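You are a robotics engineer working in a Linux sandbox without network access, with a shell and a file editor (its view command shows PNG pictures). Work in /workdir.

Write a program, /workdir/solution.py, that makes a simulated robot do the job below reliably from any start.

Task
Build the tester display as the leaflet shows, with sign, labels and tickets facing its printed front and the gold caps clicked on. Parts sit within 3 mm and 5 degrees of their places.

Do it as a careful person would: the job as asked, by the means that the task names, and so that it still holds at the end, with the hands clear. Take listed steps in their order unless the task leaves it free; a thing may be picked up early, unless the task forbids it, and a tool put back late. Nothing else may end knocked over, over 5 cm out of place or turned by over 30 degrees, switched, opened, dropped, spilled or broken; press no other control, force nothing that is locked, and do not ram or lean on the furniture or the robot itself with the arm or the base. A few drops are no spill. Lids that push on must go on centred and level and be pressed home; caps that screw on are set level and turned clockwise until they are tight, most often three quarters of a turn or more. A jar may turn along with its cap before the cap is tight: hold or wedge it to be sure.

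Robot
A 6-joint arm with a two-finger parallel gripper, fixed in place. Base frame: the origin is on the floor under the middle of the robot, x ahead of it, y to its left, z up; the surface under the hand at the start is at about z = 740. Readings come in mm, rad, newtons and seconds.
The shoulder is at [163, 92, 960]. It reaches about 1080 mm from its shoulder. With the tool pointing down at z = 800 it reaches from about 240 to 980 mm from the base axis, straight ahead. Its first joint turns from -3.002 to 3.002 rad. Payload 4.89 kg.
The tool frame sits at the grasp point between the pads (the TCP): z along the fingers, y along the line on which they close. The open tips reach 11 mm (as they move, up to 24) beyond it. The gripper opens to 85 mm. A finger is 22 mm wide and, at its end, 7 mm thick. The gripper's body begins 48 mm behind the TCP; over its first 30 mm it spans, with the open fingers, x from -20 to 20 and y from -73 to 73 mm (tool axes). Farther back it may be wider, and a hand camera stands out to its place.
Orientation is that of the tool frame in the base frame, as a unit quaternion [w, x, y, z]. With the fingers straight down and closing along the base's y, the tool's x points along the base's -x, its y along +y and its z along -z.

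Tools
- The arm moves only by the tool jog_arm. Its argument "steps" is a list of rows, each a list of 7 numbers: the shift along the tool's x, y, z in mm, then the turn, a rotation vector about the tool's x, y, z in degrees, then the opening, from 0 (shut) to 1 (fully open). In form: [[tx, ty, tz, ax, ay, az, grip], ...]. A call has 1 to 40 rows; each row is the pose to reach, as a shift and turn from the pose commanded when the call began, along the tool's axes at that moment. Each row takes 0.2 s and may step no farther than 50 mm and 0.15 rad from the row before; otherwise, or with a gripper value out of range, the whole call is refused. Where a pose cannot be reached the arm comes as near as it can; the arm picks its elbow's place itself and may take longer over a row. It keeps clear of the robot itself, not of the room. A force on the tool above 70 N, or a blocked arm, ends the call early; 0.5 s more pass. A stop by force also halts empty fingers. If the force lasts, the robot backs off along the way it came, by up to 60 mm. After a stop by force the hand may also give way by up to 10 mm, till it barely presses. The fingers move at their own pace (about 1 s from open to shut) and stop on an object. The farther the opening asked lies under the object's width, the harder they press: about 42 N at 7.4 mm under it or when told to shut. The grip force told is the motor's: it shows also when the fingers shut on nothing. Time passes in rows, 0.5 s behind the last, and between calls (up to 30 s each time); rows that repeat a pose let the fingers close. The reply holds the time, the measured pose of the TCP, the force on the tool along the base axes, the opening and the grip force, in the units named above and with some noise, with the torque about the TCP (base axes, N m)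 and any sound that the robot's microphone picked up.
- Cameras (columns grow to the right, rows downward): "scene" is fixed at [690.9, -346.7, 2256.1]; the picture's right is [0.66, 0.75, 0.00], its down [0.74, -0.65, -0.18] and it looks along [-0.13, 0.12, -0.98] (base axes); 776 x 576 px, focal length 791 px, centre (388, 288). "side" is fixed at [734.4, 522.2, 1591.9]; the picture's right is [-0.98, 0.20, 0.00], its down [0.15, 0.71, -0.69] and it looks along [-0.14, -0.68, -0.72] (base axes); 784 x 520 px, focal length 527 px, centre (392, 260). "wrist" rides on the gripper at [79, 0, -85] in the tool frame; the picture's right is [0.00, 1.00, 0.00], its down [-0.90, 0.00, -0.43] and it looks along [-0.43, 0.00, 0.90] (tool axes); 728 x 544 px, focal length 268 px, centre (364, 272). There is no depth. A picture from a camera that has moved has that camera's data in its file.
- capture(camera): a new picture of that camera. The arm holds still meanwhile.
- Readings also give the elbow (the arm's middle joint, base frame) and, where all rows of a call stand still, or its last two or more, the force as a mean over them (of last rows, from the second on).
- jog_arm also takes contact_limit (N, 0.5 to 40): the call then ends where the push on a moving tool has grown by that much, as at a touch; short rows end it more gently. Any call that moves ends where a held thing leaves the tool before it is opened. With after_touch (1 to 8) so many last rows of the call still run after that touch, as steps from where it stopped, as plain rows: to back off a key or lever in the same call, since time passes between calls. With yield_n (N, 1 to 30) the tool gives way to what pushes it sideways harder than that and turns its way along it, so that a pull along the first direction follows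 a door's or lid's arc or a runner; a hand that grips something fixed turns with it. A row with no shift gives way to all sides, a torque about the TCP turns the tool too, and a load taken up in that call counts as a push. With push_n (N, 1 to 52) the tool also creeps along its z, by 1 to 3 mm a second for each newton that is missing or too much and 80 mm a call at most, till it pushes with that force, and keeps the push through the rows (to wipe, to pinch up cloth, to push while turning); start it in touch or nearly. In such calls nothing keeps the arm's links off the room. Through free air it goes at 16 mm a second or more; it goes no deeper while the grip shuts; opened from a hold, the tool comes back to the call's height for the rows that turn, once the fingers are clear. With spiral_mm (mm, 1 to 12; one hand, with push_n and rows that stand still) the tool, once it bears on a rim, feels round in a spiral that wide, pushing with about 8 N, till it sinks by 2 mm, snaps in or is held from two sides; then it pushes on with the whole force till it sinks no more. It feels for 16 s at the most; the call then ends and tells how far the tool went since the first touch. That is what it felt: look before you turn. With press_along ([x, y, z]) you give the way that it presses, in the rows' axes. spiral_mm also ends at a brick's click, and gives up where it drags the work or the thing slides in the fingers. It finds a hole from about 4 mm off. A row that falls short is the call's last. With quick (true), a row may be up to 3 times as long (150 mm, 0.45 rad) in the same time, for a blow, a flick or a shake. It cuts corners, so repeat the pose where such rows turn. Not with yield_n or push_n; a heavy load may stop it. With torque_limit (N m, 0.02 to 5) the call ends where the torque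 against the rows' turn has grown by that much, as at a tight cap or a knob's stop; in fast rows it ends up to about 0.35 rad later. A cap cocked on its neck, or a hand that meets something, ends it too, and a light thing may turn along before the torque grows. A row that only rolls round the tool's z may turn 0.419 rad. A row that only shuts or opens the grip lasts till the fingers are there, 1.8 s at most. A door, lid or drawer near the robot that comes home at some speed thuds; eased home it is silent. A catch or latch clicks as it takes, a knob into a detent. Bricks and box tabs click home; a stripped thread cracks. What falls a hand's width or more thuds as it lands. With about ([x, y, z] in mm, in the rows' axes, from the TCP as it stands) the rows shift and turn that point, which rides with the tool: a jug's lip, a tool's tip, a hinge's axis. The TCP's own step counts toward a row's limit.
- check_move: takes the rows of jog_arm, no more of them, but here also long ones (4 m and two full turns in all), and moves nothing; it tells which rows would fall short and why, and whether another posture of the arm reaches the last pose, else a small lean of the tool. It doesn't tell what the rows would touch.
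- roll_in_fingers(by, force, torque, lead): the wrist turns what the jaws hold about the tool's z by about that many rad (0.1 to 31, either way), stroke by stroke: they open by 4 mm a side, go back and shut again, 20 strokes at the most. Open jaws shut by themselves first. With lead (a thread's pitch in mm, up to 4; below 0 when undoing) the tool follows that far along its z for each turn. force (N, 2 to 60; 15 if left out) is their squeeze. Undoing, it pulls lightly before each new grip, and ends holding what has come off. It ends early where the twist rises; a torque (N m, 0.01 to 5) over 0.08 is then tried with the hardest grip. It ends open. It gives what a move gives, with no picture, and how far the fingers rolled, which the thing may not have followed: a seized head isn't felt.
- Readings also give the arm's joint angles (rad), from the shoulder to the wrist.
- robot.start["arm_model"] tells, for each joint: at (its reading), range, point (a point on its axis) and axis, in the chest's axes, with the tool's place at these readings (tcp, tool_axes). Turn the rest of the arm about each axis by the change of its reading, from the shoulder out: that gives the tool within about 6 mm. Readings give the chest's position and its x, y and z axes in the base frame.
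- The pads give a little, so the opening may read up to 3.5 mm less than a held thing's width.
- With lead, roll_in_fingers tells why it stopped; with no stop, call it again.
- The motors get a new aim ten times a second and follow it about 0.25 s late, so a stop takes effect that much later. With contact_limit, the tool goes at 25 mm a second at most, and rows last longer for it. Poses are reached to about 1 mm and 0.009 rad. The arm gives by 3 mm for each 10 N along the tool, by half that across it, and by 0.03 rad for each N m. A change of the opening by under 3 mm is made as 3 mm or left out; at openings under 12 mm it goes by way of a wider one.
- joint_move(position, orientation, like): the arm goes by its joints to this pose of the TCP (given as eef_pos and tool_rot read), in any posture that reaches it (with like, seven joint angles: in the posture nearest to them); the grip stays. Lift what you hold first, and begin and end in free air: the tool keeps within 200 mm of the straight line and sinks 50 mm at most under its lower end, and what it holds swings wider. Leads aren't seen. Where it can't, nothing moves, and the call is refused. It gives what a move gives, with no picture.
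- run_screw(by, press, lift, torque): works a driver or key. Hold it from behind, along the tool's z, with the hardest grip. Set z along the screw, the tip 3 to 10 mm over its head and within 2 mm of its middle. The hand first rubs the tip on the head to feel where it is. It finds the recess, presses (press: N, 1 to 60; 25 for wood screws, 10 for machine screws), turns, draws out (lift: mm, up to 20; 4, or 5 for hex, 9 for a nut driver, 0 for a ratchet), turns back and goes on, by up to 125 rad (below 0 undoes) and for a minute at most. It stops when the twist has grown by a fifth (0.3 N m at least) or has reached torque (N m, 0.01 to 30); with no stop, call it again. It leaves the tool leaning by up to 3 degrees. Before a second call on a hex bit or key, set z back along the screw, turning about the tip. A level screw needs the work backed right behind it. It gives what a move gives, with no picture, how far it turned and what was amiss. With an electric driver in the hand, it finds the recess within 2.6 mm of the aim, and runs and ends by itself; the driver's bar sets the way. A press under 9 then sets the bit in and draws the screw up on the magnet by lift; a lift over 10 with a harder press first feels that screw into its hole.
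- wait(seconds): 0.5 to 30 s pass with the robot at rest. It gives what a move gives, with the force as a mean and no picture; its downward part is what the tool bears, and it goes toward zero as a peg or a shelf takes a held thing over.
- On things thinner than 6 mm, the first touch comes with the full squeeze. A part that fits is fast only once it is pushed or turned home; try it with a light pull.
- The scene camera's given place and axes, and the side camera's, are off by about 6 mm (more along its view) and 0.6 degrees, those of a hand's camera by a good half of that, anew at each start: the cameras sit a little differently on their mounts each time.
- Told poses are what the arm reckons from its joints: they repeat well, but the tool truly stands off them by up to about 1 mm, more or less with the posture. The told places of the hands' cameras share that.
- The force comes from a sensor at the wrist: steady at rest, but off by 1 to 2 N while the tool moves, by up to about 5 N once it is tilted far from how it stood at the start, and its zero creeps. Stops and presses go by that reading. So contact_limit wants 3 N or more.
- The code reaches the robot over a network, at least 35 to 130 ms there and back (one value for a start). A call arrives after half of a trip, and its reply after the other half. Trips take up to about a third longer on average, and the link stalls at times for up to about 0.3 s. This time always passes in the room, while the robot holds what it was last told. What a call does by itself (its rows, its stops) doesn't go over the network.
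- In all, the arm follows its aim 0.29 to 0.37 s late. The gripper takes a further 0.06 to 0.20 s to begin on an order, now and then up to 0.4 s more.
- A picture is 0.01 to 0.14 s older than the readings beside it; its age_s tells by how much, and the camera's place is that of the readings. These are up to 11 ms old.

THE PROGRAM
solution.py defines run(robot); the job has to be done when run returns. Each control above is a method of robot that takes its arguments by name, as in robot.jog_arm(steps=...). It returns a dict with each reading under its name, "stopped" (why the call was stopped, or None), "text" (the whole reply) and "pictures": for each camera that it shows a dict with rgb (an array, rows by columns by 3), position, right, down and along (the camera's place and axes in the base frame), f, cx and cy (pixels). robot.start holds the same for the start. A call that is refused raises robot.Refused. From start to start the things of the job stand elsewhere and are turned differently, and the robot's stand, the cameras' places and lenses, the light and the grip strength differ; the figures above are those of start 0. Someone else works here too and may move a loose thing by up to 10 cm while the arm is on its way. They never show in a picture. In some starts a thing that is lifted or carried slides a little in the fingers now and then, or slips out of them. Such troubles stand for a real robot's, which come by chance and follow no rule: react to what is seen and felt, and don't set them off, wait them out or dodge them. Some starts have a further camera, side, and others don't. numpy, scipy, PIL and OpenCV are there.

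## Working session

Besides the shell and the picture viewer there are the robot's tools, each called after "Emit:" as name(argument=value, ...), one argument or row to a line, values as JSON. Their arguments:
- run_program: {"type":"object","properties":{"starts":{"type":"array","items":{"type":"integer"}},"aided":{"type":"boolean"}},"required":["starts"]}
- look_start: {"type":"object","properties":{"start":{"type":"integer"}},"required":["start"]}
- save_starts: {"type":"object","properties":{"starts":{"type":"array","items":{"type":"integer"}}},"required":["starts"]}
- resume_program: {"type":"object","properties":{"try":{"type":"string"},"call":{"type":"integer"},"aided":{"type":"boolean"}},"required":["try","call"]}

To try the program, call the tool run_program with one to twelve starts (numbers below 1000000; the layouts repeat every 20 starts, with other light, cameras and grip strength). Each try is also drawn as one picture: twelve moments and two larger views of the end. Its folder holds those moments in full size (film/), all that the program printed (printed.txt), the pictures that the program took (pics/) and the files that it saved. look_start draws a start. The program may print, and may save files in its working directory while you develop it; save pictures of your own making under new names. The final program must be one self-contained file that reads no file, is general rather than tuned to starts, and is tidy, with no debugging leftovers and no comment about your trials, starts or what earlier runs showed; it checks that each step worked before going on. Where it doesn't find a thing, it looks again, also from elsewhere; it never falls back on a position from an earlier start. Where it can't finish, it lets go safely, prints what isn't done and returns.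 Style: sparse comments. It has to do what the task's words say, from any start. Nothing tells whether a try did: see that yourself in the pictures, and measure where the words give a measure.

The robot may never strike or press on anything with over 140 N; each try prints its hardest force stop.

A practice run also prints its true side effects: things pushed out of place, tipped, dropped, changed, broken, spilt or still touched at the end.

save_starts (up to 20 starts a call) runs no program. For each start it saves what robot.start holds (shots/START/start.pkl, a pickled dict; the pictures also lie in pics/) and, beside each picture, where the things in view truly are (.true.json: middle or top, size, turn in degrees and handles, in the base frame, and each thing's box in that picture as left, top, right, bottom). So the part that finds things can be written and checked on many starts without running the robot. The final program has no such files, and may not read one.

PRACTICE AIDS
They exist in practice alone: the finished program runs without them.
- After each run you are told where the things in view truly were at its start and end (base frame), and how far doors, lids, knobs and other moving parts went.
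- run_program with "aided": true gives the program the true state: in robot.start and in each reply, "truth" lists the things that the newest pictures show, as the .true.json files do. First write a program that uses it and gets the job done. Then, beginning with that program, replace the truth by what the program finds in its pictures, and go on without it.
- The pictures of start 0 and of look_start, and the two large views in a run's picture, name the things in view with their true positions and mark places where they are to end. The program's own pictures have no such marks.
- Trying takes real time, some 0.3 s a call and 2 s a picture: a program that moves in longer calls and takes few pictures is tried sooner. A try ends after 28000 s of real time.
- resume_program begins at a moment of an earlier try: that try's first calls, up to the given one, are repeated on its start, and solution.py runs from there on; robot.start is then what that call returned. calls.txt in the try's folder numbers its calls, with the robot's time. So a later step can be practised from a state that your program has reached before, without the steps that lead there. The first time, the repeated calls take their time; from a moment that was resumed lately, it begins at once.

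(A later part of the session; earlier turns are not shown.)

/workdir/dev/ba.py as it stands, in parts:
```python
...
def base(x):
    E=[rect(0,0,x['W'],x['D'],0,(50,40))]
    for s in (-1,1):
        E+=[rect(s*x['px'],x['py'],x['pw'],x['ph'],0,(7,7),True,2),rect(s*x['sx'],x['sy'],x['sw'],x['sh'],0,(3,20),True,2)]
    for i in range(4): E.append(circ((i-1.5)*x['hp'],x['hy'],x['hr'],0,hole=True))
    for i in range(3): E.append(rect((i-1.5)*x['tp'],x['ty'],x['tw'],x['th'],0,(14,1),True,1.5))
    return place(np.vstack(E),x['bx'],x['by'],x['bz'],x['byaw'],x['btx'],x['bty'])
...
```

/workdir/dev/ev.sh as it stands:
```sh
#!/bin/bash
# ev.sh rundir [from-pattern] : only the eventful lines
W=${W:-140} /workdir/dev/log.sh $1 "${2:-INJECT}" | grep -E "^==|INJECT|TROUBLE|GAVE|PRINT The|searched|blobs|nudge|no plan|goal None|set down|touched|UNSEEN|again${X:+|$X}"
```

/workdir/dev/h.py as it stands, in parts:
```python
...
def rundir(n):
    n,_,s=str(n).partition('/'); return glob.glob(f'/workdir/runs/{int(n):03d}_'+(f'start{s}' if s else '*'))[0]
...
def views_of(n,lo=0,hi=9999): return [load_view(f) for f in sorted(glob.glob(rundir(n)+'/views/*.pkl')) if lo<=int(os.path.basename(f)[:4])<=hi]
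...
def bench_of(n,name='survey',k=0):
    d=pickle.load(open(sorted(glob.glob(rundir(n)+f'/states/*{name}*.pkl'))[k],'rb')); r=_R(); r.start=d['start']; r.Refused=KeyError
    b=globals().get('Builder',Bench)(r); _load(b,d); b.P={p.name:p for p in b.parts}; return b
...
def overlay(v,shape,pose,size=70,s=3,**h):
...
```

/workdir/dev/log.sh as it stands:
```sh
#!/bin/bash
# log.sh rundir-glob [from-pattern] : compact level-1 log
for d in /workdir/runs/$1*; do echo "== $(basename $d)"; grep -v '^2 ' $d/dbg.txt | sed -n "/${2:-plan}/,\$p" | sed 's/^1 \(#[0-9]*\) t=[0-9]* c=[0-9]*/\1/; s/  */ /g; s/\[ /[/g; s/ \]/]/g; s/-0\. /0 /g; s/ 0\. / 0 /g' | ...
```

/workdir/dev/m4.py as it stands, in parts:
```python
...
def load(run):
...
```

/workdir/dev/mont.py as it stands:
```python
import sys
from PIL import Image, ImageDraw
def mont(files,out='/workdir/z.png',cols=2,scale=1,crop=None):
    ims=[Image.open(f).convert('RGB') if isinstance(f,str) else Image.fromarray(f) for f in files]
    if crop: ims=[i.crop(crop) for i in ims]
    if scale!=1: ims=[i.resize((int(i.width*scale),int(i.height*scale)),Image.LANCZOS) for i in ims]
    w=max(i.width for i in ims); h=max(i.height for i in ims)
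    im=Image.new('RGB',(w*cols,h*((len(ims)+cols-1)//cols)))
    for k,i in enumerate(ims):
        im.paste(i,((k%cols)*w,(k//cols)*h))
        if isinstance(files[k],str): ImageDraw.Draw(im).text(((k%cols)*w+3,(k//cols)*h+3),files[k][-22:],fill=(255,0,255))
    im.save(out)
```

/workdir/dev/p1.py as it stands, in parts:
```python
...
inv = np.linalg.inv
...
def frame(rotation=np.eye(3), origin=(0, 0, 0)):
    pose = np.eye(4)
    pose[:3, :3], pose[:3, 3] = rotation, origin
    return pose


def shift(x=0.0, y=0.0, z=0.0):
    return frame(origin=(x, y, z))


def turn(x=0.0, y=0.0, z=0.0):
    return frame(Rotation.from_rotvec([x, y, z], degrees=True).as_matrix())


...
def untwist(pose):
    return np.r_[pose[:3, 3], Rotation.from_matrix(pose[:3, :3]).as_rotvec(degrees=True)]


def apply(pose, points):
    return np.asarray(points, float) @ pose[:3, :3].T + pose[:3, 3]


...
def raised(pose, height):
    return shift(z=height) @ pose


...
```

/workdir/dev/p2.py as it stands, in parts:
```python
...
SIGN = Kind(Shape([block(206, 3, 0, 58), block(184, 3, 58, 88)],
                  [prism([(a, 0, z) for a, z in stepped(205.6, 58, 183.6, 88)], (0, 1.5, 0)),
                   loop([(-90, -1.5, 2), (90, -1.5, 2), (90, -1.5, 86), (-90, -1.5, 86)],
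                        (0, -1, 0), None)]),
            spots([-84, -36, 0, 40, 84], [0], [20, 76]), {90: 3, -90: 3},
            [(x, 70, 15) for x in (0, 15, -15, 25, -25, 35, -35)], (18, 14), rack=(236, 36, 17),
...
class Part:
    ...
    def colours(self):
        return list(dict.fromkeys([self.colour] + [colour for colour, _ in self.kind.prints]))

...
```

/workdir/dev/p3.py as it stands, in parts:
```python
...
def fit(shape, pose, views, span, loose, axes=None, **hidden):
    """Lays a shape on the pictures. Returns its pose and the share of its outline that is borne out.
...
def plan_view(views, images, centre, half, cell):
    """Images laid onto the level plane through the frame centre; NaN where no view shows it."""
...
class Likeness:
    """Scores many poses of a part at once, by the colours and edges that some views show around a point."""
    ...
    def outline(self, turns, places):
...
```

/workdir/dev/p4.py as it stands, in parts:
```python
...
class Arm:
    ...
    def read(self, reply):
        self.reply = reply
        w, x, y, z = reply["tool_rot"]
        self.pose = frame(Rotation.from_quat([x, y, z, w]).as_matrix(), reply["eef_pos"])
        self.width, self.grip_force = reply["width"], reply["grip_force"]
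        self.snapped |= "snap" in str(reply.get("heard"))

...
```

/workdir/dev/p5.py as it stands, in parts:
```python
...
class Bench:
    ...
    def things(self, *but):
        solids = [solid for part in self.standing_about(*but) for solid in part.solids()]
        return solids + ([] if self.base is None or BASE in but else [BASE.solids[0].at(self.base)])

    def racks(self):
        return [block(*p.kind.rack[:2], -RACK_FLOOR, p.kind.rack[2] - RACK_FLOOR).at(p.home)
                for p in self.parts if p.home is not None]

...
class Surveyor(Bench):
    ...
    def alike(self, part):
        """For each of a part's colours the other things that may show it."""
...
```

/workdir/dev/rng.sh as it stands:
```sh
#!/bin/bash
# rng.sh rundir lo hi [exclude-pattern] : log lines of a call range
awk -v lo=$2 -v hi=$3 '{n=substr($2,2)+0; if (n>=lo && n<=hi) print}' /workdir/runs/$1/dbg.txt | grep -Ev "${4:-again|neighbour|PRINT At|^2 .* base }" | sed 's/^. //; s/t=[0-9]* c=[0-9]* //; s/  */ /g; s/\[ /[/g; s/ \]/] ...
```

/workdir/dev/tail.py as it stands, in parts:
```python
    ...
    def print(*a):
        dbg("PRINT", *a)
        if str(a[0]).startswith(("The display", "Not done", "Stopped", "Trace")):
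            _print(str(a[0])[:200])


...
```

```bash
cd /workdir; dev/ev.sh 033_start162 "#" | cut -c1-190 | head -70
```

```text
== 033_start162
#88 plan sign width 3 slants 0.00 0.00 yaw 90.00 goal None [-6. 137. 158. 0 0 0.] 1.00
#97 TROUBLE a move stopped (stopped in row 7: the held thing left the tool; the commanded pose is now the measured one)
#114 blobs [[0.10 [-1. -162. 10.]] [0.05 [-285. 125. 37.]] [0.03 [-184. -162. 9.]] [0.02 [-443. -155. 29.]]]
#172 blobs [[0.09 [-4. -163. 11.]] [0.05 [-335. 135. 23.]] [0.03 [-184. -162. 9.]] [0.03 [-444. -147. 34.]]]
#216 TROUBLE the sign isn't to be found
#232 blobs [[0.07 [-233. -162. 10.]] [0.03 [-44. -161. 5.]] [0.02 [37. -162. 9.]] [0.02 [-442. -156. 29.]]]
#285 blobs [[0.04 [-30. -165. 13.]] [0.04 [37. -164. 10.]] [0.03 [205. -169. 22.]] [0.02 [281. -163. 10.]]]
#295 searched sign [25.61 59.35 178.85] 95.32 -0.08
#325 TROUBLE the sign isn't to be found
#341 blobs [[0.05 [353. -162. 10.]] [0.04 [-280. -162. 8.]] [0.03 [-85. -163. 11.]] [0.03 [-6. -162. 8.]]]
#367 searched sign [1.75 87.87 176.16] 82.24 0.29
#393 blobs [[0.05 [353. -162. 10.]] [0.04 [-280. -162. 8.]] [0.03 [-85. -163. 11.]] [0.03 [-6. -162. 8.]]]
#431 TROUBLE the sign isn't to be found
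#447 blobs [[0.07 [293. -160. 4.]] [0.04 [-212. 129. 31.]] [0.02 [-443. -156. 29.]] [0.01 [-362. 130. 28.]]]
#501 blobs [[0.03 [339. -160. 3.]] [0.03 [-444. -147. 33.]] [0.02 [-296. 163. 15.]] [0.01 [-325. 135. 23.]]]
#541 TROUBLE the sign isn't to be found
#557 blobs [[0.06 [-33. -161. 6.]] [0.02 [-443. -153. 29.]] [0.02 [270. -163. 10.]] [0.01 [-317. -160. 3.]]]
#608 blobs [[0.16 [-11. -165. 12.]] [0.05 [203. -167. 18.]] [0.04 [-324. -164. 12.]] [0.01 [-305. 172. -2.]]]
#650 TROUBLE the sign isn't to be found
#666 blobs [[0.13 [-21. -162. 10.]] [0.05 [-289. 126. 36.]] [0.02 [-443. -155. 29.]] [0.01 [-301. 173. -1.]]]
#724 blobs [[0.13 [-21. -162. 10.]] [0.02 [-443. -155. 29.]] [0.01 [-298. 168. 7.]] [0.00 [368. -160. 3.]]]
#768 TROUBLE the sign isn't to be found
#768 GAVE UP the sign can't be put in its place
#808 PRINT The left cap hasn't clicked.
```

```bash
cd /workdir; dev/rng.sh 033_start162 86 130 | cut -c1-200 | head -60; python3 dev/show.py 33/162 104 108 112 113 2>&1 | tail -3; cat dev/show.py | head -30
```

```text
#86 in hand [-0.15 0.47 4.4 -0.31 -0.08 -0.04] [0.54 0.74 0.54 0.46 0.37 0.41 0.58] 2.90
#86 host left post [-0.02 -0.06 -0.07 0.13 0.12 -0.11] 0.95
#86 host right post [0.01 -0.03 -0.12 -0.2 0.01 -0.7] 0.93
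#86 travel 0.12 85 7 [-6.41 52.38 160.53] [18.00 18.00]
#87 jog 7 {} [-0.19 -0.34 -0.13 0.21 0.09 0.02] [0.00 -0.10 0.00] 2.90 33.40 None 
#88 jog 24 {'contact_limit': 7} [-0.21 -0.47 0 0.16 0.07 0.12] [0.40 0.50 0.70] 2.90 32.60 stopped in row 22: the force on the tool changed by as much
#88 sign stands 4.18 [0.40 0.50 0.70] [-0.06 0.06 0.01]
#88 plan sign width 3 slants 0.00 0.00 yaw 90.00 goal None [-6. 137. 158. 0 0 0.] 1.00
#89 jog 1 {} [-0.21 -0.47 0 0.16 0.07 0.12] [0.10 0.50 -0.30] 12.70 0.10 None 
#90 jog 1 {} [-0.26 -0.55 -0.03 0.21 0.09 0.13] [0.40 0.70 -0.30] 12.70 0.00 None 
#91 jog 1 {} [-0.37 -0.8 -0.02 0.16 0.07 0.1] [0.30 0.90 0.20] 12.70 0.00 None 
#92 jog 1 {} [0.15 0.09 0.08 0.16 0.07 0.1] [0.10 0.30 -0.10] 12.70 0.00 None 
#93 jog 1 {} [0.47 0.6 0.18 0.16 0.07 0.1] [0.10 0.60 0.00] 12.70 0.00 None 
#94 jog 1 {} [-0.66 0.31 0.08 0.16 0.07 0.1] [0.20 0.30 0.10] 2.90 33.40 None 
#95 regripped [0. -0.65 0 0.32 0 -0.19] 0.77 2.90
#96 jog 6 {} [-0.38 0 0.38 0.16 0.07 -0.01] [-0.10 0.30 -0.50] 2.90 33.00 None 
#96 travel 0.12 85 7 [-7.95 77.37 327.43] [18.00 18.00]
#97 jog 7 {} [0. 0 0. 0 0 0.] [0.00 0.40 -1.10] 0.00 30.10 stopped in row 7: the held thing left the tool; the commanded pose is now the measured one 
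#97 TROUBLE a move stopped (stopped in row 7: the held thing left the tool; the commanded pose is now the measured one)
#98 jog 4 {} [-0.14 -0.14 0.1 0 0 0.] [-0.10 0.70 -1.10] 0.00 30.60 None 
#99 jog 3 {'contact_limit': 10} [0. -0.25 0.1 0 0 0.] [0.40 0.80 -0.30] 0.00 30.90 None 
#100 jog 1 {} [0. -0.25 0.1 0 0 0.] [0.20 0.60 -0.60] 85.20 0.10 None 
#100 travel 0.12 85 20 [-330. -30.7 318.85] [18.00 18.00]
#101 jog 20 {} [-0.48 0.74 -0.21 0.11 -0.04 -0.03] [0.40 -0.50 -0.10] 85.20 0.10 None 
#102 travel 0.12 85 9 [-110. -30.7 318.85] [18.00 18.00]
#103 jog 9 {} [0.14 -0.3 0.09 -0.04 -0.11 -0.03] [0.20 0.20 -0.10] 85.20 0.00 None 
#104 travel 0.12 85 8 [110. -30.7 318.85] [18.00 18.00]
#105 jog 8 {} [-0.09 -0.07 0.09 0.11 -0.04 -0.03] [0.60 0.60 -0.50] 85.20 0.00 None 
#106 travel 0.12 85 9 [330. -30.7 318.85] [18.00 18.00]
#107 jog 9 {} [0.53 -0.12 0.39 0.11 -0.04 -0.03] [0.60 0.50 0.00] 85.20 0.10 None 
#108 travel 0.12 85 6 [270. -179.14 325.74] [18.00 18.00]
#109 jog 6 {} [0.34 0.68 0.15 -0.11 0.07 0.38] [2.20 0.50 1.50] 85.20 0.00 None 
#110 travel 0.12 85 10 [0. -179.14 325.74] [18.00 18.00]
#111 jog 10 {} [0.7 0.02 -0.35 -0.03 0.3 0.31] [1.80 0.00 1.30] 85.20 0.10 None 
#112 travel 0.12 85 10 [-270. -179.14 325.74] [18.00 18.00]
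#113 jog 10 {} [0.08 0.48 -0.28 0.1 -0.07 -0.15] [1.50 0.10 1.00] 85.20 0.00 None 
#114 base [0.38 -0.34 -0.6 0 0. -0.01] 0.77
#114 located sign [-467.86 -154.77 4.34 -6.04 0.02 -3.13] 0.26
#114 marks sign [0.00 0.00]
#114 blobs [[0.10 [-1. -162. 10.]] [0.05 [-285. 125. 37.]] [0.03 [-184. -162. 9.]] [0.02 [-443. -155. 29.]]]
#114 travel 0.12 85 21 [-58.15 -162.36 177.2] [18.00 18.00]
#115 jog 21 {} [-0.45 0.02 0.42 0.05 0.04 -0.28] [-0.80 0.00 1.20] 85.20 0.00 None 
#116 travel 0.12 85 20 [-1.45 -219.06 217.2] [18.00 18.00]
#117 jog 20 {} [-0.09 0.44 0.33 -0.03 -0.11 0.01] [3.10 1.20 2.10] 85.20 0.10 None 
#118 travel 0.12 85 9 [-1.45 -98.37 174.55] [18.00 18.00]
#119 jog 9 {} [0.04 -0.52 0.3 0.05 0.04 0.05] [-0.60 0.70 0.00] 85.20 0.00 None 
#120 travel 0.12 85 28 [55.25 -162.36 177.2] [18.00 18.00]
#121 jog 28 {} [0.08 0.57 0.46 0.22 0.07 0.35] [2.50 0.40 0.20] 85.20 0.00 None 
#122 travel 0.12 85 18 [7.72 -137.16 184.51] [18.00 18.00]
#123 jog 18 {} [-0.36 -0.07 0.18 0.27 0.02 0.03] [-1.30 -0.10 -0.50] 85.20 0.20 None 
#124 likely 0 [0.11] 90.00 [541.86 -294.08 986.]
#124 fit 91.07 0.45 0.29 9
#124 fit 90.21 0.53 -0.21 9
#124 fit 89.60 0.56 0.28 9
#124 fit 89.60 0.55 -0.22 9
#124 fit 92.38 0.55 0.23 9
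#124 fit 90.22 0.47 -0.20 9
#124 travel 0.12 85 56 [-300.04 69.18 203.79] [18.00 18.00]
#125 jog 34 {} [0.31 0.45 -0.41 0.23 -0.03 -0.17] [1.70 0.30 1.60] 85.20 0.00 None 
#126 jog 22 {} [0.1 -0.85 -0.25 -0.19 -0.03 -0.33] [-0.90 0.00 0.20] 85.20 0.10 None 
"""show.py run/start n n n ... [name=part] : montage of saved views (nearest at or before n), with the truth of a part"""
exec(open('dev/h.py').read())
r=sys.argv[1]; A=[a for a in sys.argv[2:] if a.isdigit()]; names=[a for a in sys.argv[2:] if not a.isdigit()]
N=sorted(int(os.path.basename(f)[:4]) for f in glob.glob(rundir(r)+'/views/*.pkl')); ims=[]
b=bench_of(r,'before_left_post'); W=int(os.environ.get('W',480)); C=int(os.environ.get('C',3))
for a in A:
    n=max(k for k in N if k<=int(a)); v=view_at(r,n); im=cv2.resize(u8(v),(W,W*3//4),interpolation=cv2.INTER_AREA)
    cv2.putText(im,str(n),(5,20),0,0.7,(255,0,0),2); ims.append(im)
    f=rundir(r)+f'/truth/{n:04d}.pkl'
    for t in pickle.load(open(f,'rb')) if os.path.exists(f) else []:
        if any(x in t['name'] for x in names): print(n,t['name'],'mat',apply(inv(b.mat),t['centre']).round(1),'yaw',round(wrap(t['yaw']-heading(b.mat))),'tilt',t['tilt'],'tcp',apply(inv(b.mat),v.tool[:3,3]).round())
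ims+=[ims[0]*0]*(-len(ims)%C)
cv2.imwrite('/tmp/a.png',np.vstack([np.hstack(ims[i:i+C]) for i in range(0,len(ims),C)])[...,::-1])
```

```bash
cd /workdir; python3 dev/show.py 33/162 96 101 103 105 109 111 113 117 119 sign 2>&1 | tail -12
```

```text
95 header sign mat [-6.1 51.9 70. ] yaw 0 tilt 0 tcp [ -8.  52. 105.]
95 header sign mat [-6.1 51.9 70. ] yaw 0 tilt 0 tcp [ -8.  52. 105.]
102 header sign mat [-6.1 33.6 27. ] yaw 1 tilt 90 tcp [-331.  -30.  319.]
104 header sign mat [-6.1 33.6 27. ] yaw 1 tilt 90 tcp [-110.  -31.  319.]
108 header sign mat [-6.1 33.6 27. ] yaw 1 tilt 90 tcp [330. -31. 318.]
110 header sign mat [-6.1 33.6 27. ] yaw 1 tilt 90 tcp [ 270. -180.  326.]
112 header sign mat [-6.1 33.6 27. ] yaw 1 tilt 90 tcp [  -0. -180.  326.]
116 header sign mat [-6.1 33.6 27. ] yaw 1 tilt 90 tcp [ -58. -164.  177.]
118 header sign mat [-6.1 33.6 27. ] yaw 1 tilt 90 tcp [  -2. -219.  217.]
```

View /tmp/a.png

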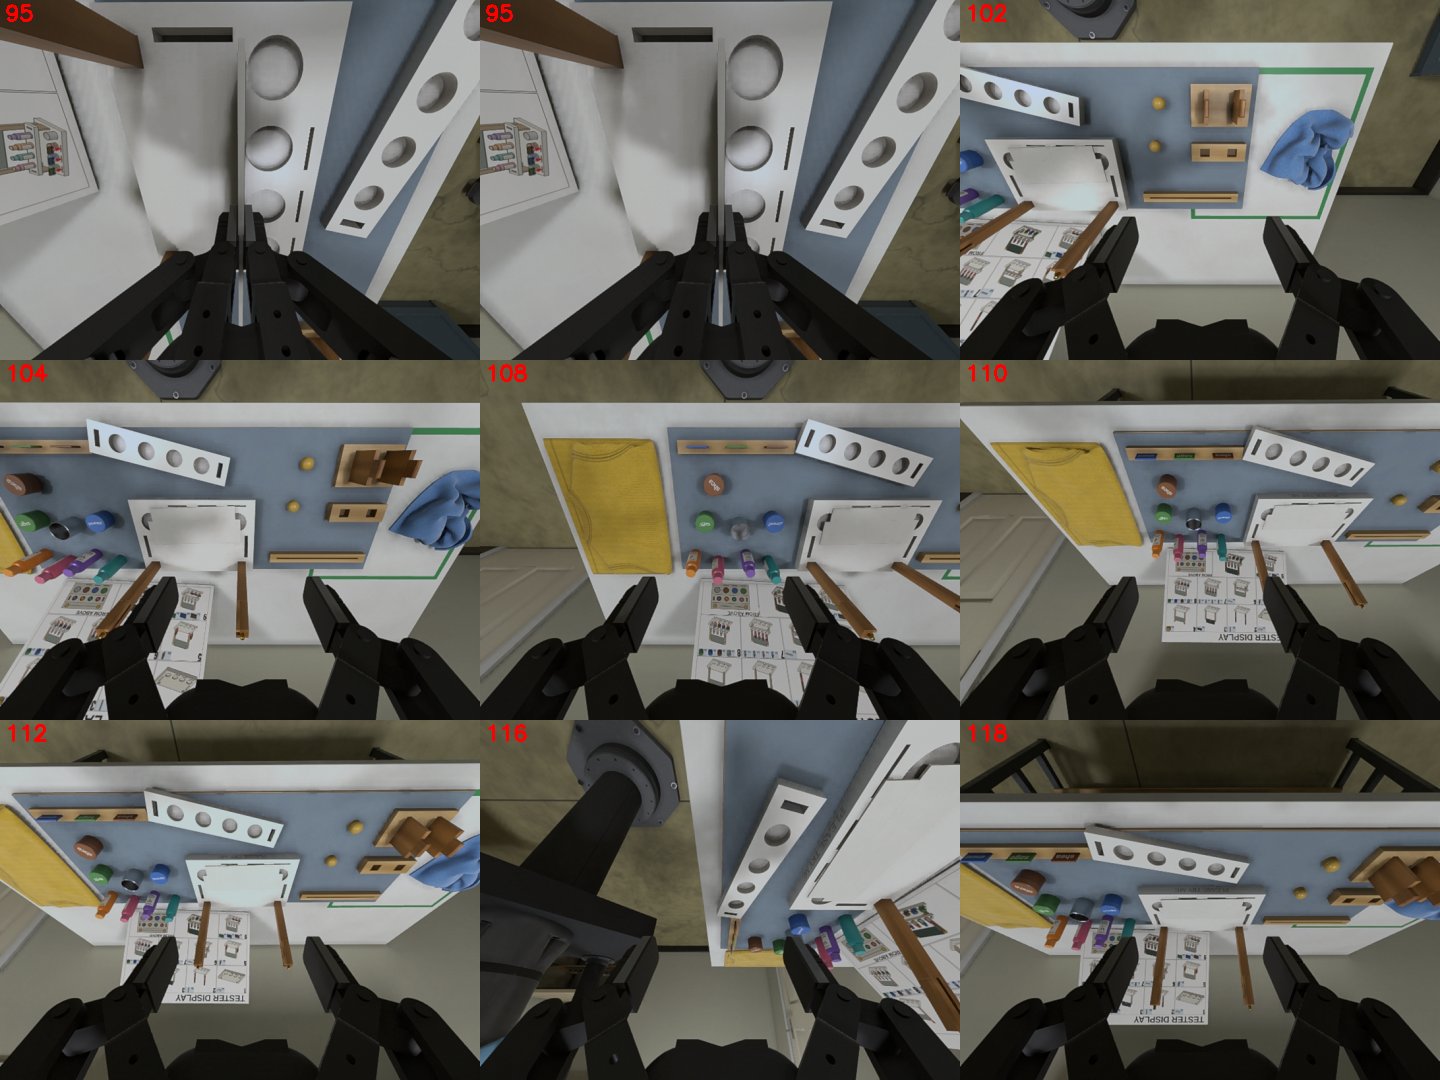

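```bash
cd /workdir; ls runs/033_start162/states | head -40; dev/rng.sh 033_start162 135 172 | grep -v " jog \| travel " | cut -c1-200 | head -50; cat dev/h.py
```

```text
0031_before_left_post.pkl
0042_inspected_left_post.pkl
0049_before_left_post.pkl
0051_before_right_post.pkl
0064_inspected_right_post.pkl
0071_before_right_post.pkl
0073_before_sign.pkl
0124_searched_sign.pkl
0135_searched_sign.pkl
0146_searched_sign.pkl
0157_searched_sign.pkl
0182_searched_sign.pkl
0193_searched_sign.pkl
0204_searched_sign.pkl
0215_searched_sign.pkl
0216_before_sign.pkl
0242_searched_sign.pkl
0253_searched_sign.pkl
0262_searched_sign.pkl
0273_searched_sign.pkl
0295_searched_sign.pkl
0304_searched_sign.pkl
0313_searched_sign.pkl
0324_searched_sign.pkl
0325_before_sign.pkl
0348_searched_sign.pkl
0356_searched_sign.pkl
0367_searched_sign.pkl
0378_searched_sign.pkl
0400_searched_sign.pkl
0408_searched_sign.pkl
0419_searched_sign.pkl
0430_searched_sign.pkl
0431_before_sign.pkl
0453_searched_sign.pkl
0464_searched_sign.pkl
0475_searched_sign.pkl
0486_searched_sign.pkl
0508_searched_sign.pkl
0518_searched_sign.pkl
#157 likely 0 [0.12] 90.00 [719.83 -473.05 928.96]
#157 likely 1 [0.16] 125.50 [725.47 -477.12 944.36]
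#157 likely 1 [0.15] 80.08 [699.55 -477.11 945.5]
#157 fit 91.62 0.29 0.27 9
#157 fit 90.45 0.27 -0.74 9
#157 fit 91.54 0.29 0.27 9
#157 fit 91.33 0.23 -0.73 9
#157 fit 125.83 0.27 0.29 9
#157 fit 127.18 0.15 -0.55 9
#157 fit 54.75 0.28 0.27 9
#157 fit 55.21 0.13 -0.54 9
#157 fit 79.85 0.25 0.31 9
#157 fit 81.86 0.10 -0.65 9
#157 fit 98.52 0.23 0.33 9
#157 fit 99.14 0.15 -0.63 9
#157 fit 92.26 0.30 0.26 9
#157 fit 89.83 0.29 -0.73 9
#172 located sign [-464.75 -149.25 4.46 -1.91 0 -3.79] 0.14
#172 marks sign [0.00 0.00]
#172 blobs [[0.09 [-4. -163. 11.]] [0.05 [-335. 135. 23.]] [0.03 [-184. -162. 9.]] [0.03 [-444. -147. 34.]]]
"""offline harness: exec(open('dev/h.py').read())"""
import sys,glob,pickle,os,json,time
sys.path.insert(0,'/workdir/dev')
from mont import mont
exec(''.join(open(f).read() for f in sorted(glob.glob('/workdir/dev/p[1-9].py')))+open('/workdir/dev/tail.py').read())
LEVEL=1
def dbg(*a,level=1):
    if level<=LEVEL: print(' '.join(_fmt(x) for x in a))
def dbg_view(v): pass
def dbg_state(*a,**k): pass
def rundir(n):
    n,_,s=str(n).partition('/'); return glob.glob(f'/workdir/runs/{int(n):03d}_'+(f'start{s}' if s else '*'))[0]
def load_view(f):
    d=pickle.load(open(f,'rb')); v=View.__new__(View); v.__dict__.update(d); v.rgb=np.float32(v.rgb)
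    v.blockers=[Solid(-h,h,r,p) for h,r,p in d['blockers']]; v.n=int(os.path.basename(f)[:4]); return v
def views_of(n,lo=0,hi=9999): return [load_view(f) for f in sorted(glob.glob(rundir(n)+'/views/*.pkl')) if lo<=int(os.path.basename(f)[:4])<=hi]
def view_at(n,k): return load_view(rundir(n)+f'/views/{k:04d}.pkl')
class _R: pass
def bench_of(n,name='survey',k=0):
    d=pickle.load(open(sorted(glob.glob(rundir(n)+f'/states/*{name}*.pkl'))[k],'rb')); r=_R(); r.start=d['start']; r.Refused=KeyError
    b=globals().get('Builder',Bench)(r); _load(b,d); b.P={p.name:p for p in b.parts}; return b
def u8(v): return np.clip(v.rgb,0,255).astype(np.uint8)
def overlay(v,shape,pose,size=70,s=3,**h):
    t=Trace(v,shape,pose,1,**h); H,W=v.rgb.shape[:2]
    if size:
        c=np.median(t.pixels,0).astype(int) if len(t.pixels) else np.array([364,272]); c=np.clip(c,size,[W-size,H-size]); o=c-size
        a=u8(v)[o[1]:o[1]+2*size,o[0]:o[0]+2*size]
    else: a=u8(v); o=np.zeros(2)
    a=cv2.resize(a,None,fx=s,fy=s,interpolation=cv2.INTER_CUBIC)
    for p in ((t.pixels-o+.5)*s-.5).round().astype(int): cv2.circle(a,tuple(map(int,p)),0 if size else 1,(255,0,0),-1)
    return a
def truth0(s):
    out={}
    for f in glob.glob(f'/workdir/shots/{s%20}/pics/*.true.json'):
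        for t in json.load(open(f))['things']: out[(t['name'],tuple(t['centre']))]=t
    return list(out.values())

TN={POST:'grooved post',SIGN:'header sign',SUPPORT:'shelf support',SHELF:'display shelf'}
def tname(p): return TN.get(p.kind) or {TESTER:p.colour+' tester',POT:p.colour+' cream pot',TICKET:p.colour+' name ticket'}.get(p.kind)
def compare(b,T):
    out=[]
    for p in b.parts:
        if p.pose is None: out.append(p.name+' MISSING'); continue
        c=[t for t in T if t['name']==tname(p)]
        if not c: continue
        m=apply(p.pose,(0,0,c[0]['size'][2]/2)); t=min(c,key=lambda t:norm(m-t['centre']))
        e=m-t['centre']; y=wrap(heading(p.pose)-t['yaw'],180 if len(p.kind.spins)==2 else 360)
        out.append(f"{p.name} {norm(e[:2]):.1f}/{e[2]:.1f}/{y:.0f}"+('!!' if norm(e)>2 or abs(y)>3 else ''))
    return '; '.join(out)
```

```bash
cd /workdir; export OMP_NUM_THREADS=1 OPENBLAS_NUM_THREADS=1; cat > /tmp/t1.py <<'E'
exec(open('dev/h.py').read())
r='33/162'; b=bench_of(r,'0157_searched'); p=b.P['sign']
print('middle',apply(inv(b.mat),b.extra['middle']),'last',apply(inv(b.mat),p.last_seen), 'base', untwist(inv(b.mat)@b.base))
close=views_of(r,147,157); far=views_of(r,100,114)
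T=[t for t in pickle.load(open(rundir(r)+'/truth/0157.pkl','rb')) if t['name']=='header sign'][0]; print(T)
best=None
for yaw in (0,180):
    pose=shift(*T['centre'])@frame(b.base[:3,:3])@turn(z=yaw)@turn(x=90)@shift(z=-44)
    pose,sh=fit(SIGN.shape,pose,close,(3,3,3,0,2,0),(5,2,5,2,4,2),pose@shift(z=44),blockers=b.things(p))
    print(yaw,sh,untwist(inv(b.base)@pose), fit(SIGN.shape,pose,far,(0,0,0,0,0,0),(1,1,1,1,1,1),pose@shift(z=44),blockers=b.things(p))[1])
    if best is None or sh>best[0]: best=sh,pose
pose=best[1]
L=Likeness(p,close,b.alike(p),b.things(p)+b.racks(),apply(pose,SIGN.shape.middle),b.mat[2,3])
print('colours',L.colours(pose[None,:3,:3],apply(pose,[SIGN.shape.middle])),'outline',L.outline(pose[None,:3,:3],apply(pose,[SIGN.shape.middle])))
ims=[cv2.resize(overlay(v,SIGN.shape,pose,0,1),(600,448)) for v in (close*2)[:4]]
cv2.imwrite('/tmp/a.png',np.vstack([np.hstack(ims[:2]),np.hstack(ims[2:])])[...,::-1])
E
python3 /tmp/t1.py
```

```text
middle [-6.38 76.71 25.72] last [ -6.38  76.71 292.16] base [-6.03 65.54 25.72  0.   -0.   -0.01]
{'name': 'header sign', 'centre': [595.0, -294.0, 776.0], 'size': [206.0, 3.0, 88.0], 'yaw': -134.0, 'tilt': 90, 'foot_top_z': [775.0, 778.0]}
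0 0.8148148148148148 [-1.88 11.72  2.36 90.39  1.19  0.96] 0.7923121055651177
180 0.36712328767123287 [   0.25  -76.18    1.5     1.57 -125.63 -127.31] 0.43290322580645163
colours [-0.] outline [-0.05]
```

View /tmp/a.png

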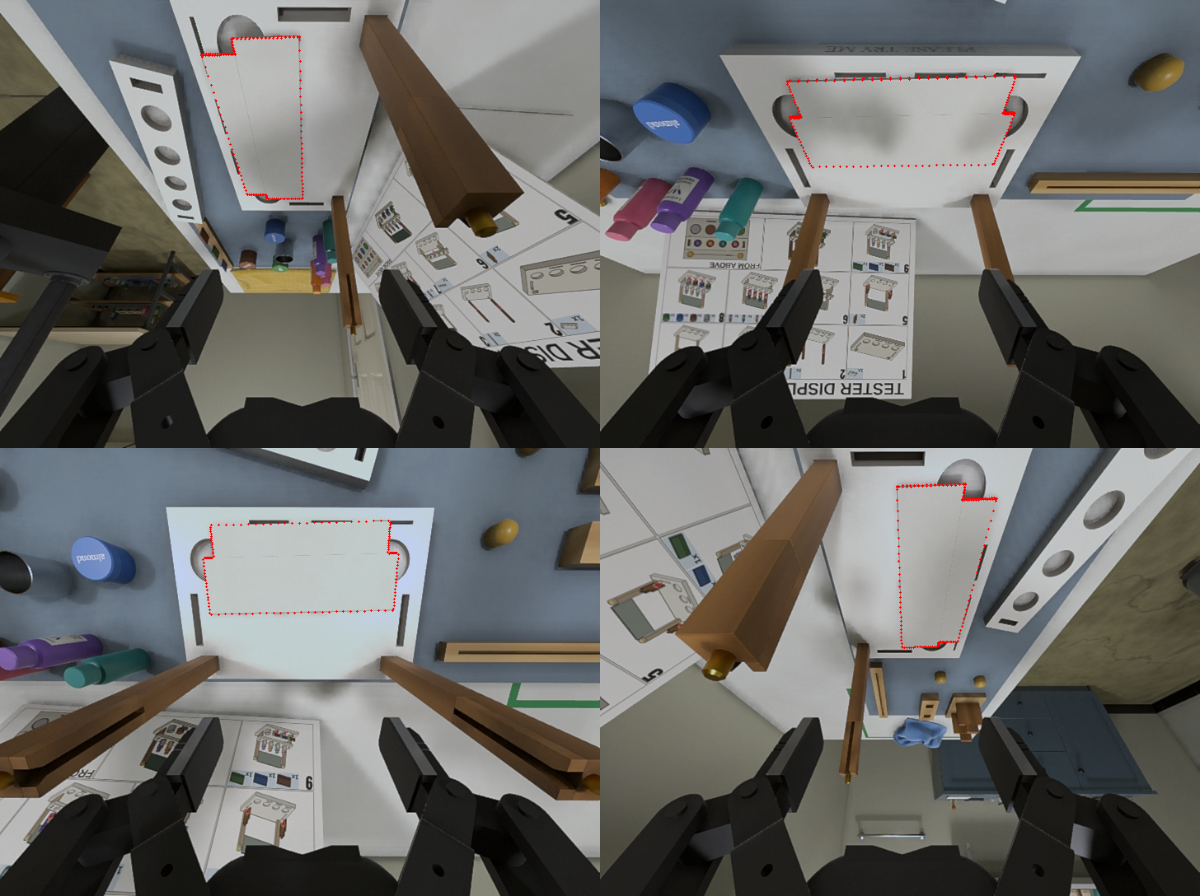

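```bash
cd /workdir; export OMP_NUM_THREADS=1 OPENBLAS_NUM_THREADS=1; cat dev/sets.json; cat > /tmp/t2.py <<'E'
import glob,pickle,os
for d in sorted(glob.glob('runs/0*')):
    S=sorted(glob.glob(d+'/states/*searched_sign*'))
    last=None
    for s in S:
        n=int(os.path.basename(s)[:4]); tf=d+f'/truth/{n:04d}.pkl'
        if not os.path.exists(tf): 
            key='?'
        else:
            T=[t for t in pickle.load(open(tf,'rb')) if t['name']=='header sign']
            key=(tuple(T[0]['centre']),T[0]['yaw'],T[0]['tilt']) if T else None
        if key!=last and key: print(d[5:],n,key); last=key
E
python3 /tmp/t2.py | head -70
```

```text
{"true": "18/0:71 18/21:395 18/7:232 18/7:605 19/1:69 19/1:156 19/1:1408 19/1:1627 19/1:1811 19/2:120 19/3:117 19/3:300 19/3:641 19/3:1752 19/3:1815 19/4:118 19/4:274 19/5:200 19/5:554 19/5:840 19/5:1701 19/6:115 19/6:147 19/5:230", "false": "19/1:618 19/1:673 19/1:837 19/5:282 19/5:390 19/5:1419 19/5:1430 19/5:1491 19/5:1500 19/5:1803 19/5:1850 19/4:88", "new": "20/107:196 20/110:90 20/110:349 20/110:377 20/110:558 20/110:587 20/112:146 20/112:187 20/112:220 20/112:1014 20/113:123 20/113:153 20/113:220 20/113:477 20/113:486 20/113:697 20/115:223 20/115:288 20/115:436 20/115:761 20/119:93 20/119:251 20/119:277 20/119:302 20/119:328 20/119:802"}018_start18 119 ((901.0, -191.0, 770.0), -138.0, 79)
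019_start1 156 ((938.0, -149.0, 755.0), -135.0, 108)
019_start2 120 ((902.0, -180.0, 756.0), -134.0, 108)
019_start3 117 ((810.0, -210.0, 772.0), -142.0, 90)
019_start3 253 ((674.0, -361.0, 872.0), 45.0, 134)
019_start3 393 ((644.0, -340.0, 776.0), 38.0, 90)
019_start3 673 ((645.0, -340.0, 776.0), 38.0, 90)
019_start6 115 ((826.0, -318.0, 776.0), -135.0, 90)
019_start6 147 ((806.0, -282.0, 776.0), -134.0, 90)
019_start6 318 ((804.0, -278.0, 776.0), -136.0, 90)
019_start6 516 ((802.0, -277.0, 776.0), -134.0, 90)
020_start113 123 ((871.0, -172.0, 764.0), -134.0, 116)
020_start113 153 ((496.0, -353.0, 776.0), 136.0, 90)
021_start120 589 ((874.0, -79.0, 797.0), -135.0, 6)
021_start124 124 ((965.0, -247.0, 766.0), -135.0, 69)
021_start124 142 ((958.0, -237.0, 763.0), -137.0, 74)
021_start131 120 ((803.0, -204.0, 772.0), -138.0, 90)
021_start131 149 ((655.0, -196.0, 776.0), -45.0, 90)
021_start138 110 ((918.0, -193.0, 766.0), -135.0, 68)
026_start251 41 ((873.0, -149.0, 797.0), -135.0, 3)
032_start142 116 ((790.0, -214.0, 773.0), -160.0, 89)
032_start151 118 ((677.0, -204.0, 776.0), -139.0, 90)
033_start162 124 ((595.0, -294.0, 776.0), -134.0, 90)
033_start162 348 ?
033_start162 356 ((595.0, -294.0, 776.0), -134.0, 90)
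033_start162 400 ?
033_start162 408 ((595.0, -294.0, 776.0), -134.0, 90)
033_start162 508 ?
033_start162 518 ((595.0, -294.0, 776.0), -134.0, 90)
```

```bash
cd /workdir; export OMP_NUM_THREADS=1 OPENBLAS_NUM_THREADS=1; timeout 560 python3 dev/find_t.py 19/3:393 19/6:115 19/6:147 20/113:153 21/131:149 32/151:118 32/142:116 33/162:157 2>&1 | tail; cat dev/p1.py | sed -n 100,243p
```

```text
19/3:393 sign 5v 15s share 0.00
19/6:115 sign 5v 19s share 0.93 tilt 90 true 90 err [ 0.6 -0.3  0.8]
19/6:147 sign 5v 18s share 0.91 tilt 90 true 90 err [ 0.5 -0.5  0.7]
20/113:153 sign 4v 16s share 0.81 tilt 90 true 90 err [-0.1  0.   0.8]
21/131:149 sign 5v 22s share 0.92 tilt 90 true 90 err [-0.3  0.7  0.8]
32/151:118 sign 5v 19s share 0.83 tilt 90 true 90 err [-0.6 -1.2  1.9]
32/142:116 sign 5v 19s share 0.79 tilt 89 true 89 err [-1.1  0.1  0.5]
33/162:157 sign 5v 19s share 0.00

    def at(self, pose, grow=0.0):
        return Solid(-self.half - grow, self.half + grow, self.round, pose @ self.pose)

    def local(self, points):
        return (points - self.pose[:3, 3]) @ self.pose[:3, :3]

    def distance(self, points):
        q = np.abs(self.local(points))
        if self.round:
            q = np.stack([np.hypot(q[:, 0], q[:, 1]), q[:, 2]], 1) - self.half[1:]
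        else:
            q = q - self.half
        return norm(np.maximum(q, 0), axis=1) + np.minimum(q.max(1), 0)

    def hides(self, eye, points):
        start = self.local(eye)
        way = self.local(points) - start
        way[np.abs(way) < 1e-9] = 1e-9
        a, b = (-self.half - start) / way, (self.half - start) / way
        enter, leave = np.minimum(a, b), np.maximum(a, b)
        if self.round:
            square = (way[:, :2] ** 2).sum(1)
            middle = -way[:, :2] @ start[:2] / square
            chord = middle ** 2 - (start[:2] @ start[:2] - self.half[0] ** 2) / square
            chord = np.sign(chord) * np.sqrt(np.abs(chord))
            enter[:, :2], leave[:, :2] = (middle - chord)[:, None], (middle + chord)[:, None]
        return np.maximum(enter.max(1), 0) < np.minimum(leave.min(1), 1)

    def surface(self, spacing):
        axes = [np.linspace(-h, h, int(np.ceil(2 * h / spacing)) + 1) for h in self.half]
        grid = np.stack(np.meshgrid(*axes), -1).reshape(-1, 3)
        grid = grid[(np.abs(grid) > self.half - 1e-6).any(1)]
        if self.round:
            grid[:, :2] = unit(grid[:, :2]) * np.abs(grid[:, :2]).max(1, keepdims=True)
        return apply(self.pose, grid)


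def block(width, depth, bottom, top, x=0.0, y=0.0):
    return Solid((x - width / 2, y - depth / 2, bottom), (x + width / 2, y + depth / 2, top))


def drum(radius, bottom, top):
    return Solid((-radius, -radius, bottom), (radius, radius, top), True)


# Edge samples are rows of: point, tangent, the normals of the two faces that meet there.

def line(a, b, first, second=None, spacing=None):
    a, b = np.array(a, float), np.array(b, float)
    length = norm(b - a)
    end = min(1.5, length / 4)
    count = max(2, int(length / spacing)) if spacing else int(7 + 1.4 * np.sqrt(length))
    along = np.linspace(end, length - end, count)[:, None]
    rest = np.r_[unit(b - a), first, first if second is None else second]
    return np.hstack([a + along * unit(b - a), np.tile(rest, (len(along), 1))])


def loop(corners, normal=UP, spacing=2.5):
    return np.vstack([line(a, b, normal, spacing=spacing)
                      for a, b in zip(corners, np.roll(corners, -1, 0))])


def rectangle(width, depth, z, x=0.0, y=0.0, hole=False, spacing=2.5):
    corners = [(x + a * width / 2, y + b * depth / 2, z)
               for a, b in ((-1, -1), (1, -1), (1, 1), (-1, 1))]
    return loop(corners[::-1] if hole else corners, spacing=spacing)


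def circle(radius, z, x=0.0, y=0.0, hole=False, face=UP, count=40):
    angle = np.arange(count) * 2 * np.pi / count
    out = np.c_[np.cos(angle), np.sin(angle), 0 * angle]
    flat = np.tile(face, (count, 1))
    return np.hstack([radius * out + (x, y, z), np.cross(UP, out) * (-1 if hole else 1),
                      flat, flat if hole else out])


def prism(corners, across):
    """Edges of a polygon that is drawn out to both sides by the vector across."""
    corners, across = np.array(corners, float), np.array(across, float)
    following = np.roll(corners, -1, 0)
    sense = np.sign(np.cross(corners, following).sum(0) @ across)
    outward = sense * unit(np.cross(following - corners, across))
    edges = []
    for i, (a, b) in enumerate(zip(corners, following)):
        edges += [line(a + s * across, b + s * across, outward[i], s * unit(across)) for s in (-1, 1)]
        edges.append(line(a - across, a + across, outward[i], outward[i - 1]))
    return np.vstack(edges)


class Shape:
    """A part's solids and edges. With bright, its face is brighter than what borders it."""

    def __init__(self, solids, edges, bright=False, dome=None):
        self.solids, self.edges, self.bright, self.dome = solids, np.vstack(edges), bright, dome
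        self.bulk = solids + ([drum(dome[1], dome[0], sum(dome))] if dome else [])
        self.height = max(s.pose[2, 3] + s.half[2] for s in self.bulk)
        self.skin = np.vstack([s.surface(6) for s in self.bulk])
        if dome:
            over = self.skin[:, 2] > dome[0]
            self.skin[over] = dome[0] * UP + dome[1] * unit(self.skin[over] - dome[0] * UP)
        self.middle = self.height / 2 * UP
        self.radius = norm(self.skin - self.middle, axis=1).max()

    def distance(self, points):
        distances = [solid.distance(points) for solid in self.solids]
        if self.dome:
            distances.append(norm(points - self.dome[0] * UP, axis=1) - self.dome[1])
        return np.min(distances, axis=0)

    def patches(self, count, rng):
        """Points spread evenly over its surface, and their normals."""
        points = rng.uniform(self.skin.min(0) - 1, self.skin.max(0) + 1, (90 * count, 3))
        points = points[np.abs(self.distance(points)) < 0.6]
        slopes = [self.distance(points + 0.1 * way) - self.distance(points) for way in np.eye(3)]
        normals = unit(np.stack(slopes, 1))
        outer = self.distance(points + 2 * normals) > 1
        return points[outer][:count], normals[outer][:count]

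    def outline(self, eye):
        """Points and tangents of the edges that show from eye."""
        sight = unit(eye - self.edges[:, :3])
        facing = np.maximum((sight * self.edges[:, 6:9]).sum(1), (sight * self.edges[:, 9:]).sum(1))
        found = [self.edges[facing > 0.02, :6]]
        off_axis = norm(eye[:2])
        for solid in self.solids:
            if solid.round and off_axis > 1.3 * solid.half[0]:
                for side in (-1, 1):
                    angle = np.arctan2(eye[1], eye[0]) + side * np.arccos(solid.half[0] / off_axis)
                    point = solid.pose[:3, 3] + solid.half[0] * np.r_[np.cos(angle), np.sin(angle), 0]
                    found.append(line(point - solid.half * UP, point + solid.half * UP, UP)[:, :6])
        if self.dome:
            centre, radius = self.dome[0] * UP, self.dome[1]
            sight, sine = unit(eye - centre), radius / norm(eye - centre)
            side = unit(np.cross(sight, (1.0, 0.01, 0.0)))
            rim = circle(radius * np.sqrt(1 - sine ** 2), radius * sine)[:, :6].reshape(-1, 2, 3)
            rim = (rim @ [side, np.cross(sight, side), sight]).reshape(-1, 6)
            found.append(rim[rim[:, 2] > 0] + np.r_[centre, 0, 0, 0])
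        found = np.vstack(found)
        for solid in self.solids:
            found = found[~solid.at(np.eye(4), -0.4).hides(eye, found[:, :3])]
        return found[:, :3], found[:, 3:]
```

View /tmp/a.png

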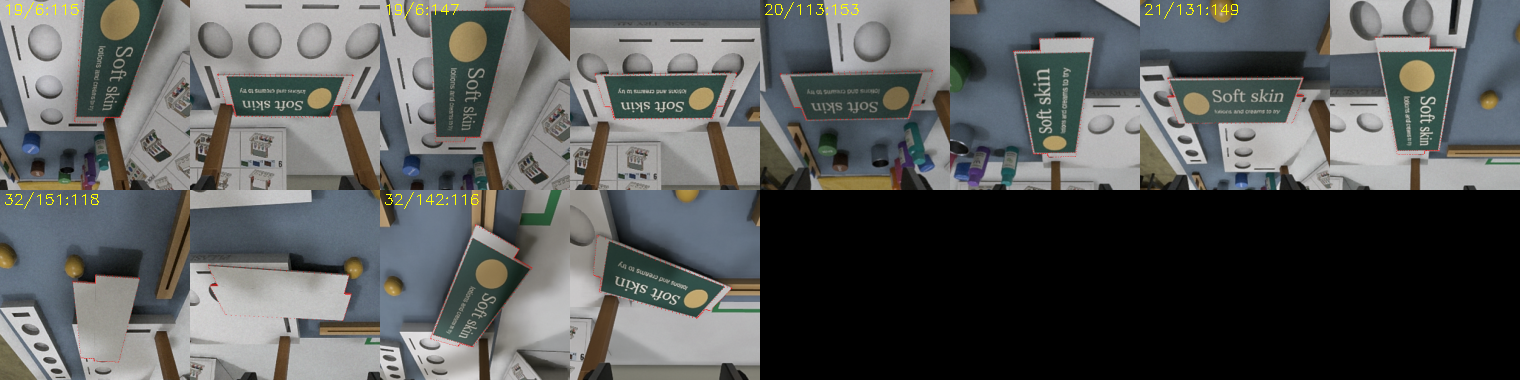

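```bash
cd /workdir; export OMP_NUM_THREADS=1 OPENBLAS_NUM_THREADS=1; cat > /tmp/t3.py <<'E'
exec(open('dev/h.py').read())
ims=[]
for r,n,lo,hi in (('33/162',157,147,157),('33/162',157,100,114),('19/3',393,379,393),('32/151',118,107,118)):
    b=bench_of(r,f'{n:04d}_searched'); p=b.P['sign']; views=views_of(r,lo,hi)
    cell, centre = 1.5, raised(b.base, 2)
    slopes = [np.hypot(*np.gradient(cv2.GaussianBlur(view.rgb.mean(2), (0, 0), 1))) for view in views]
    plan = np.nan_to_num(plan_view(views, [s / (s + 1.5) for s in slopes], centre, (240, 200), cell))
    ims.append(cv2.resize(np.uint8(255*np.clip(plan*1.2,0,1))[::-1],None,fx=2,fy=2))
cv2.imwrite('/tmp/a.png',np.vstack([np.hstack(ims[:2]),np.hstack(ims[2:])]))
E
python3 /tmp/t3.py
```

```text
(no output)
```

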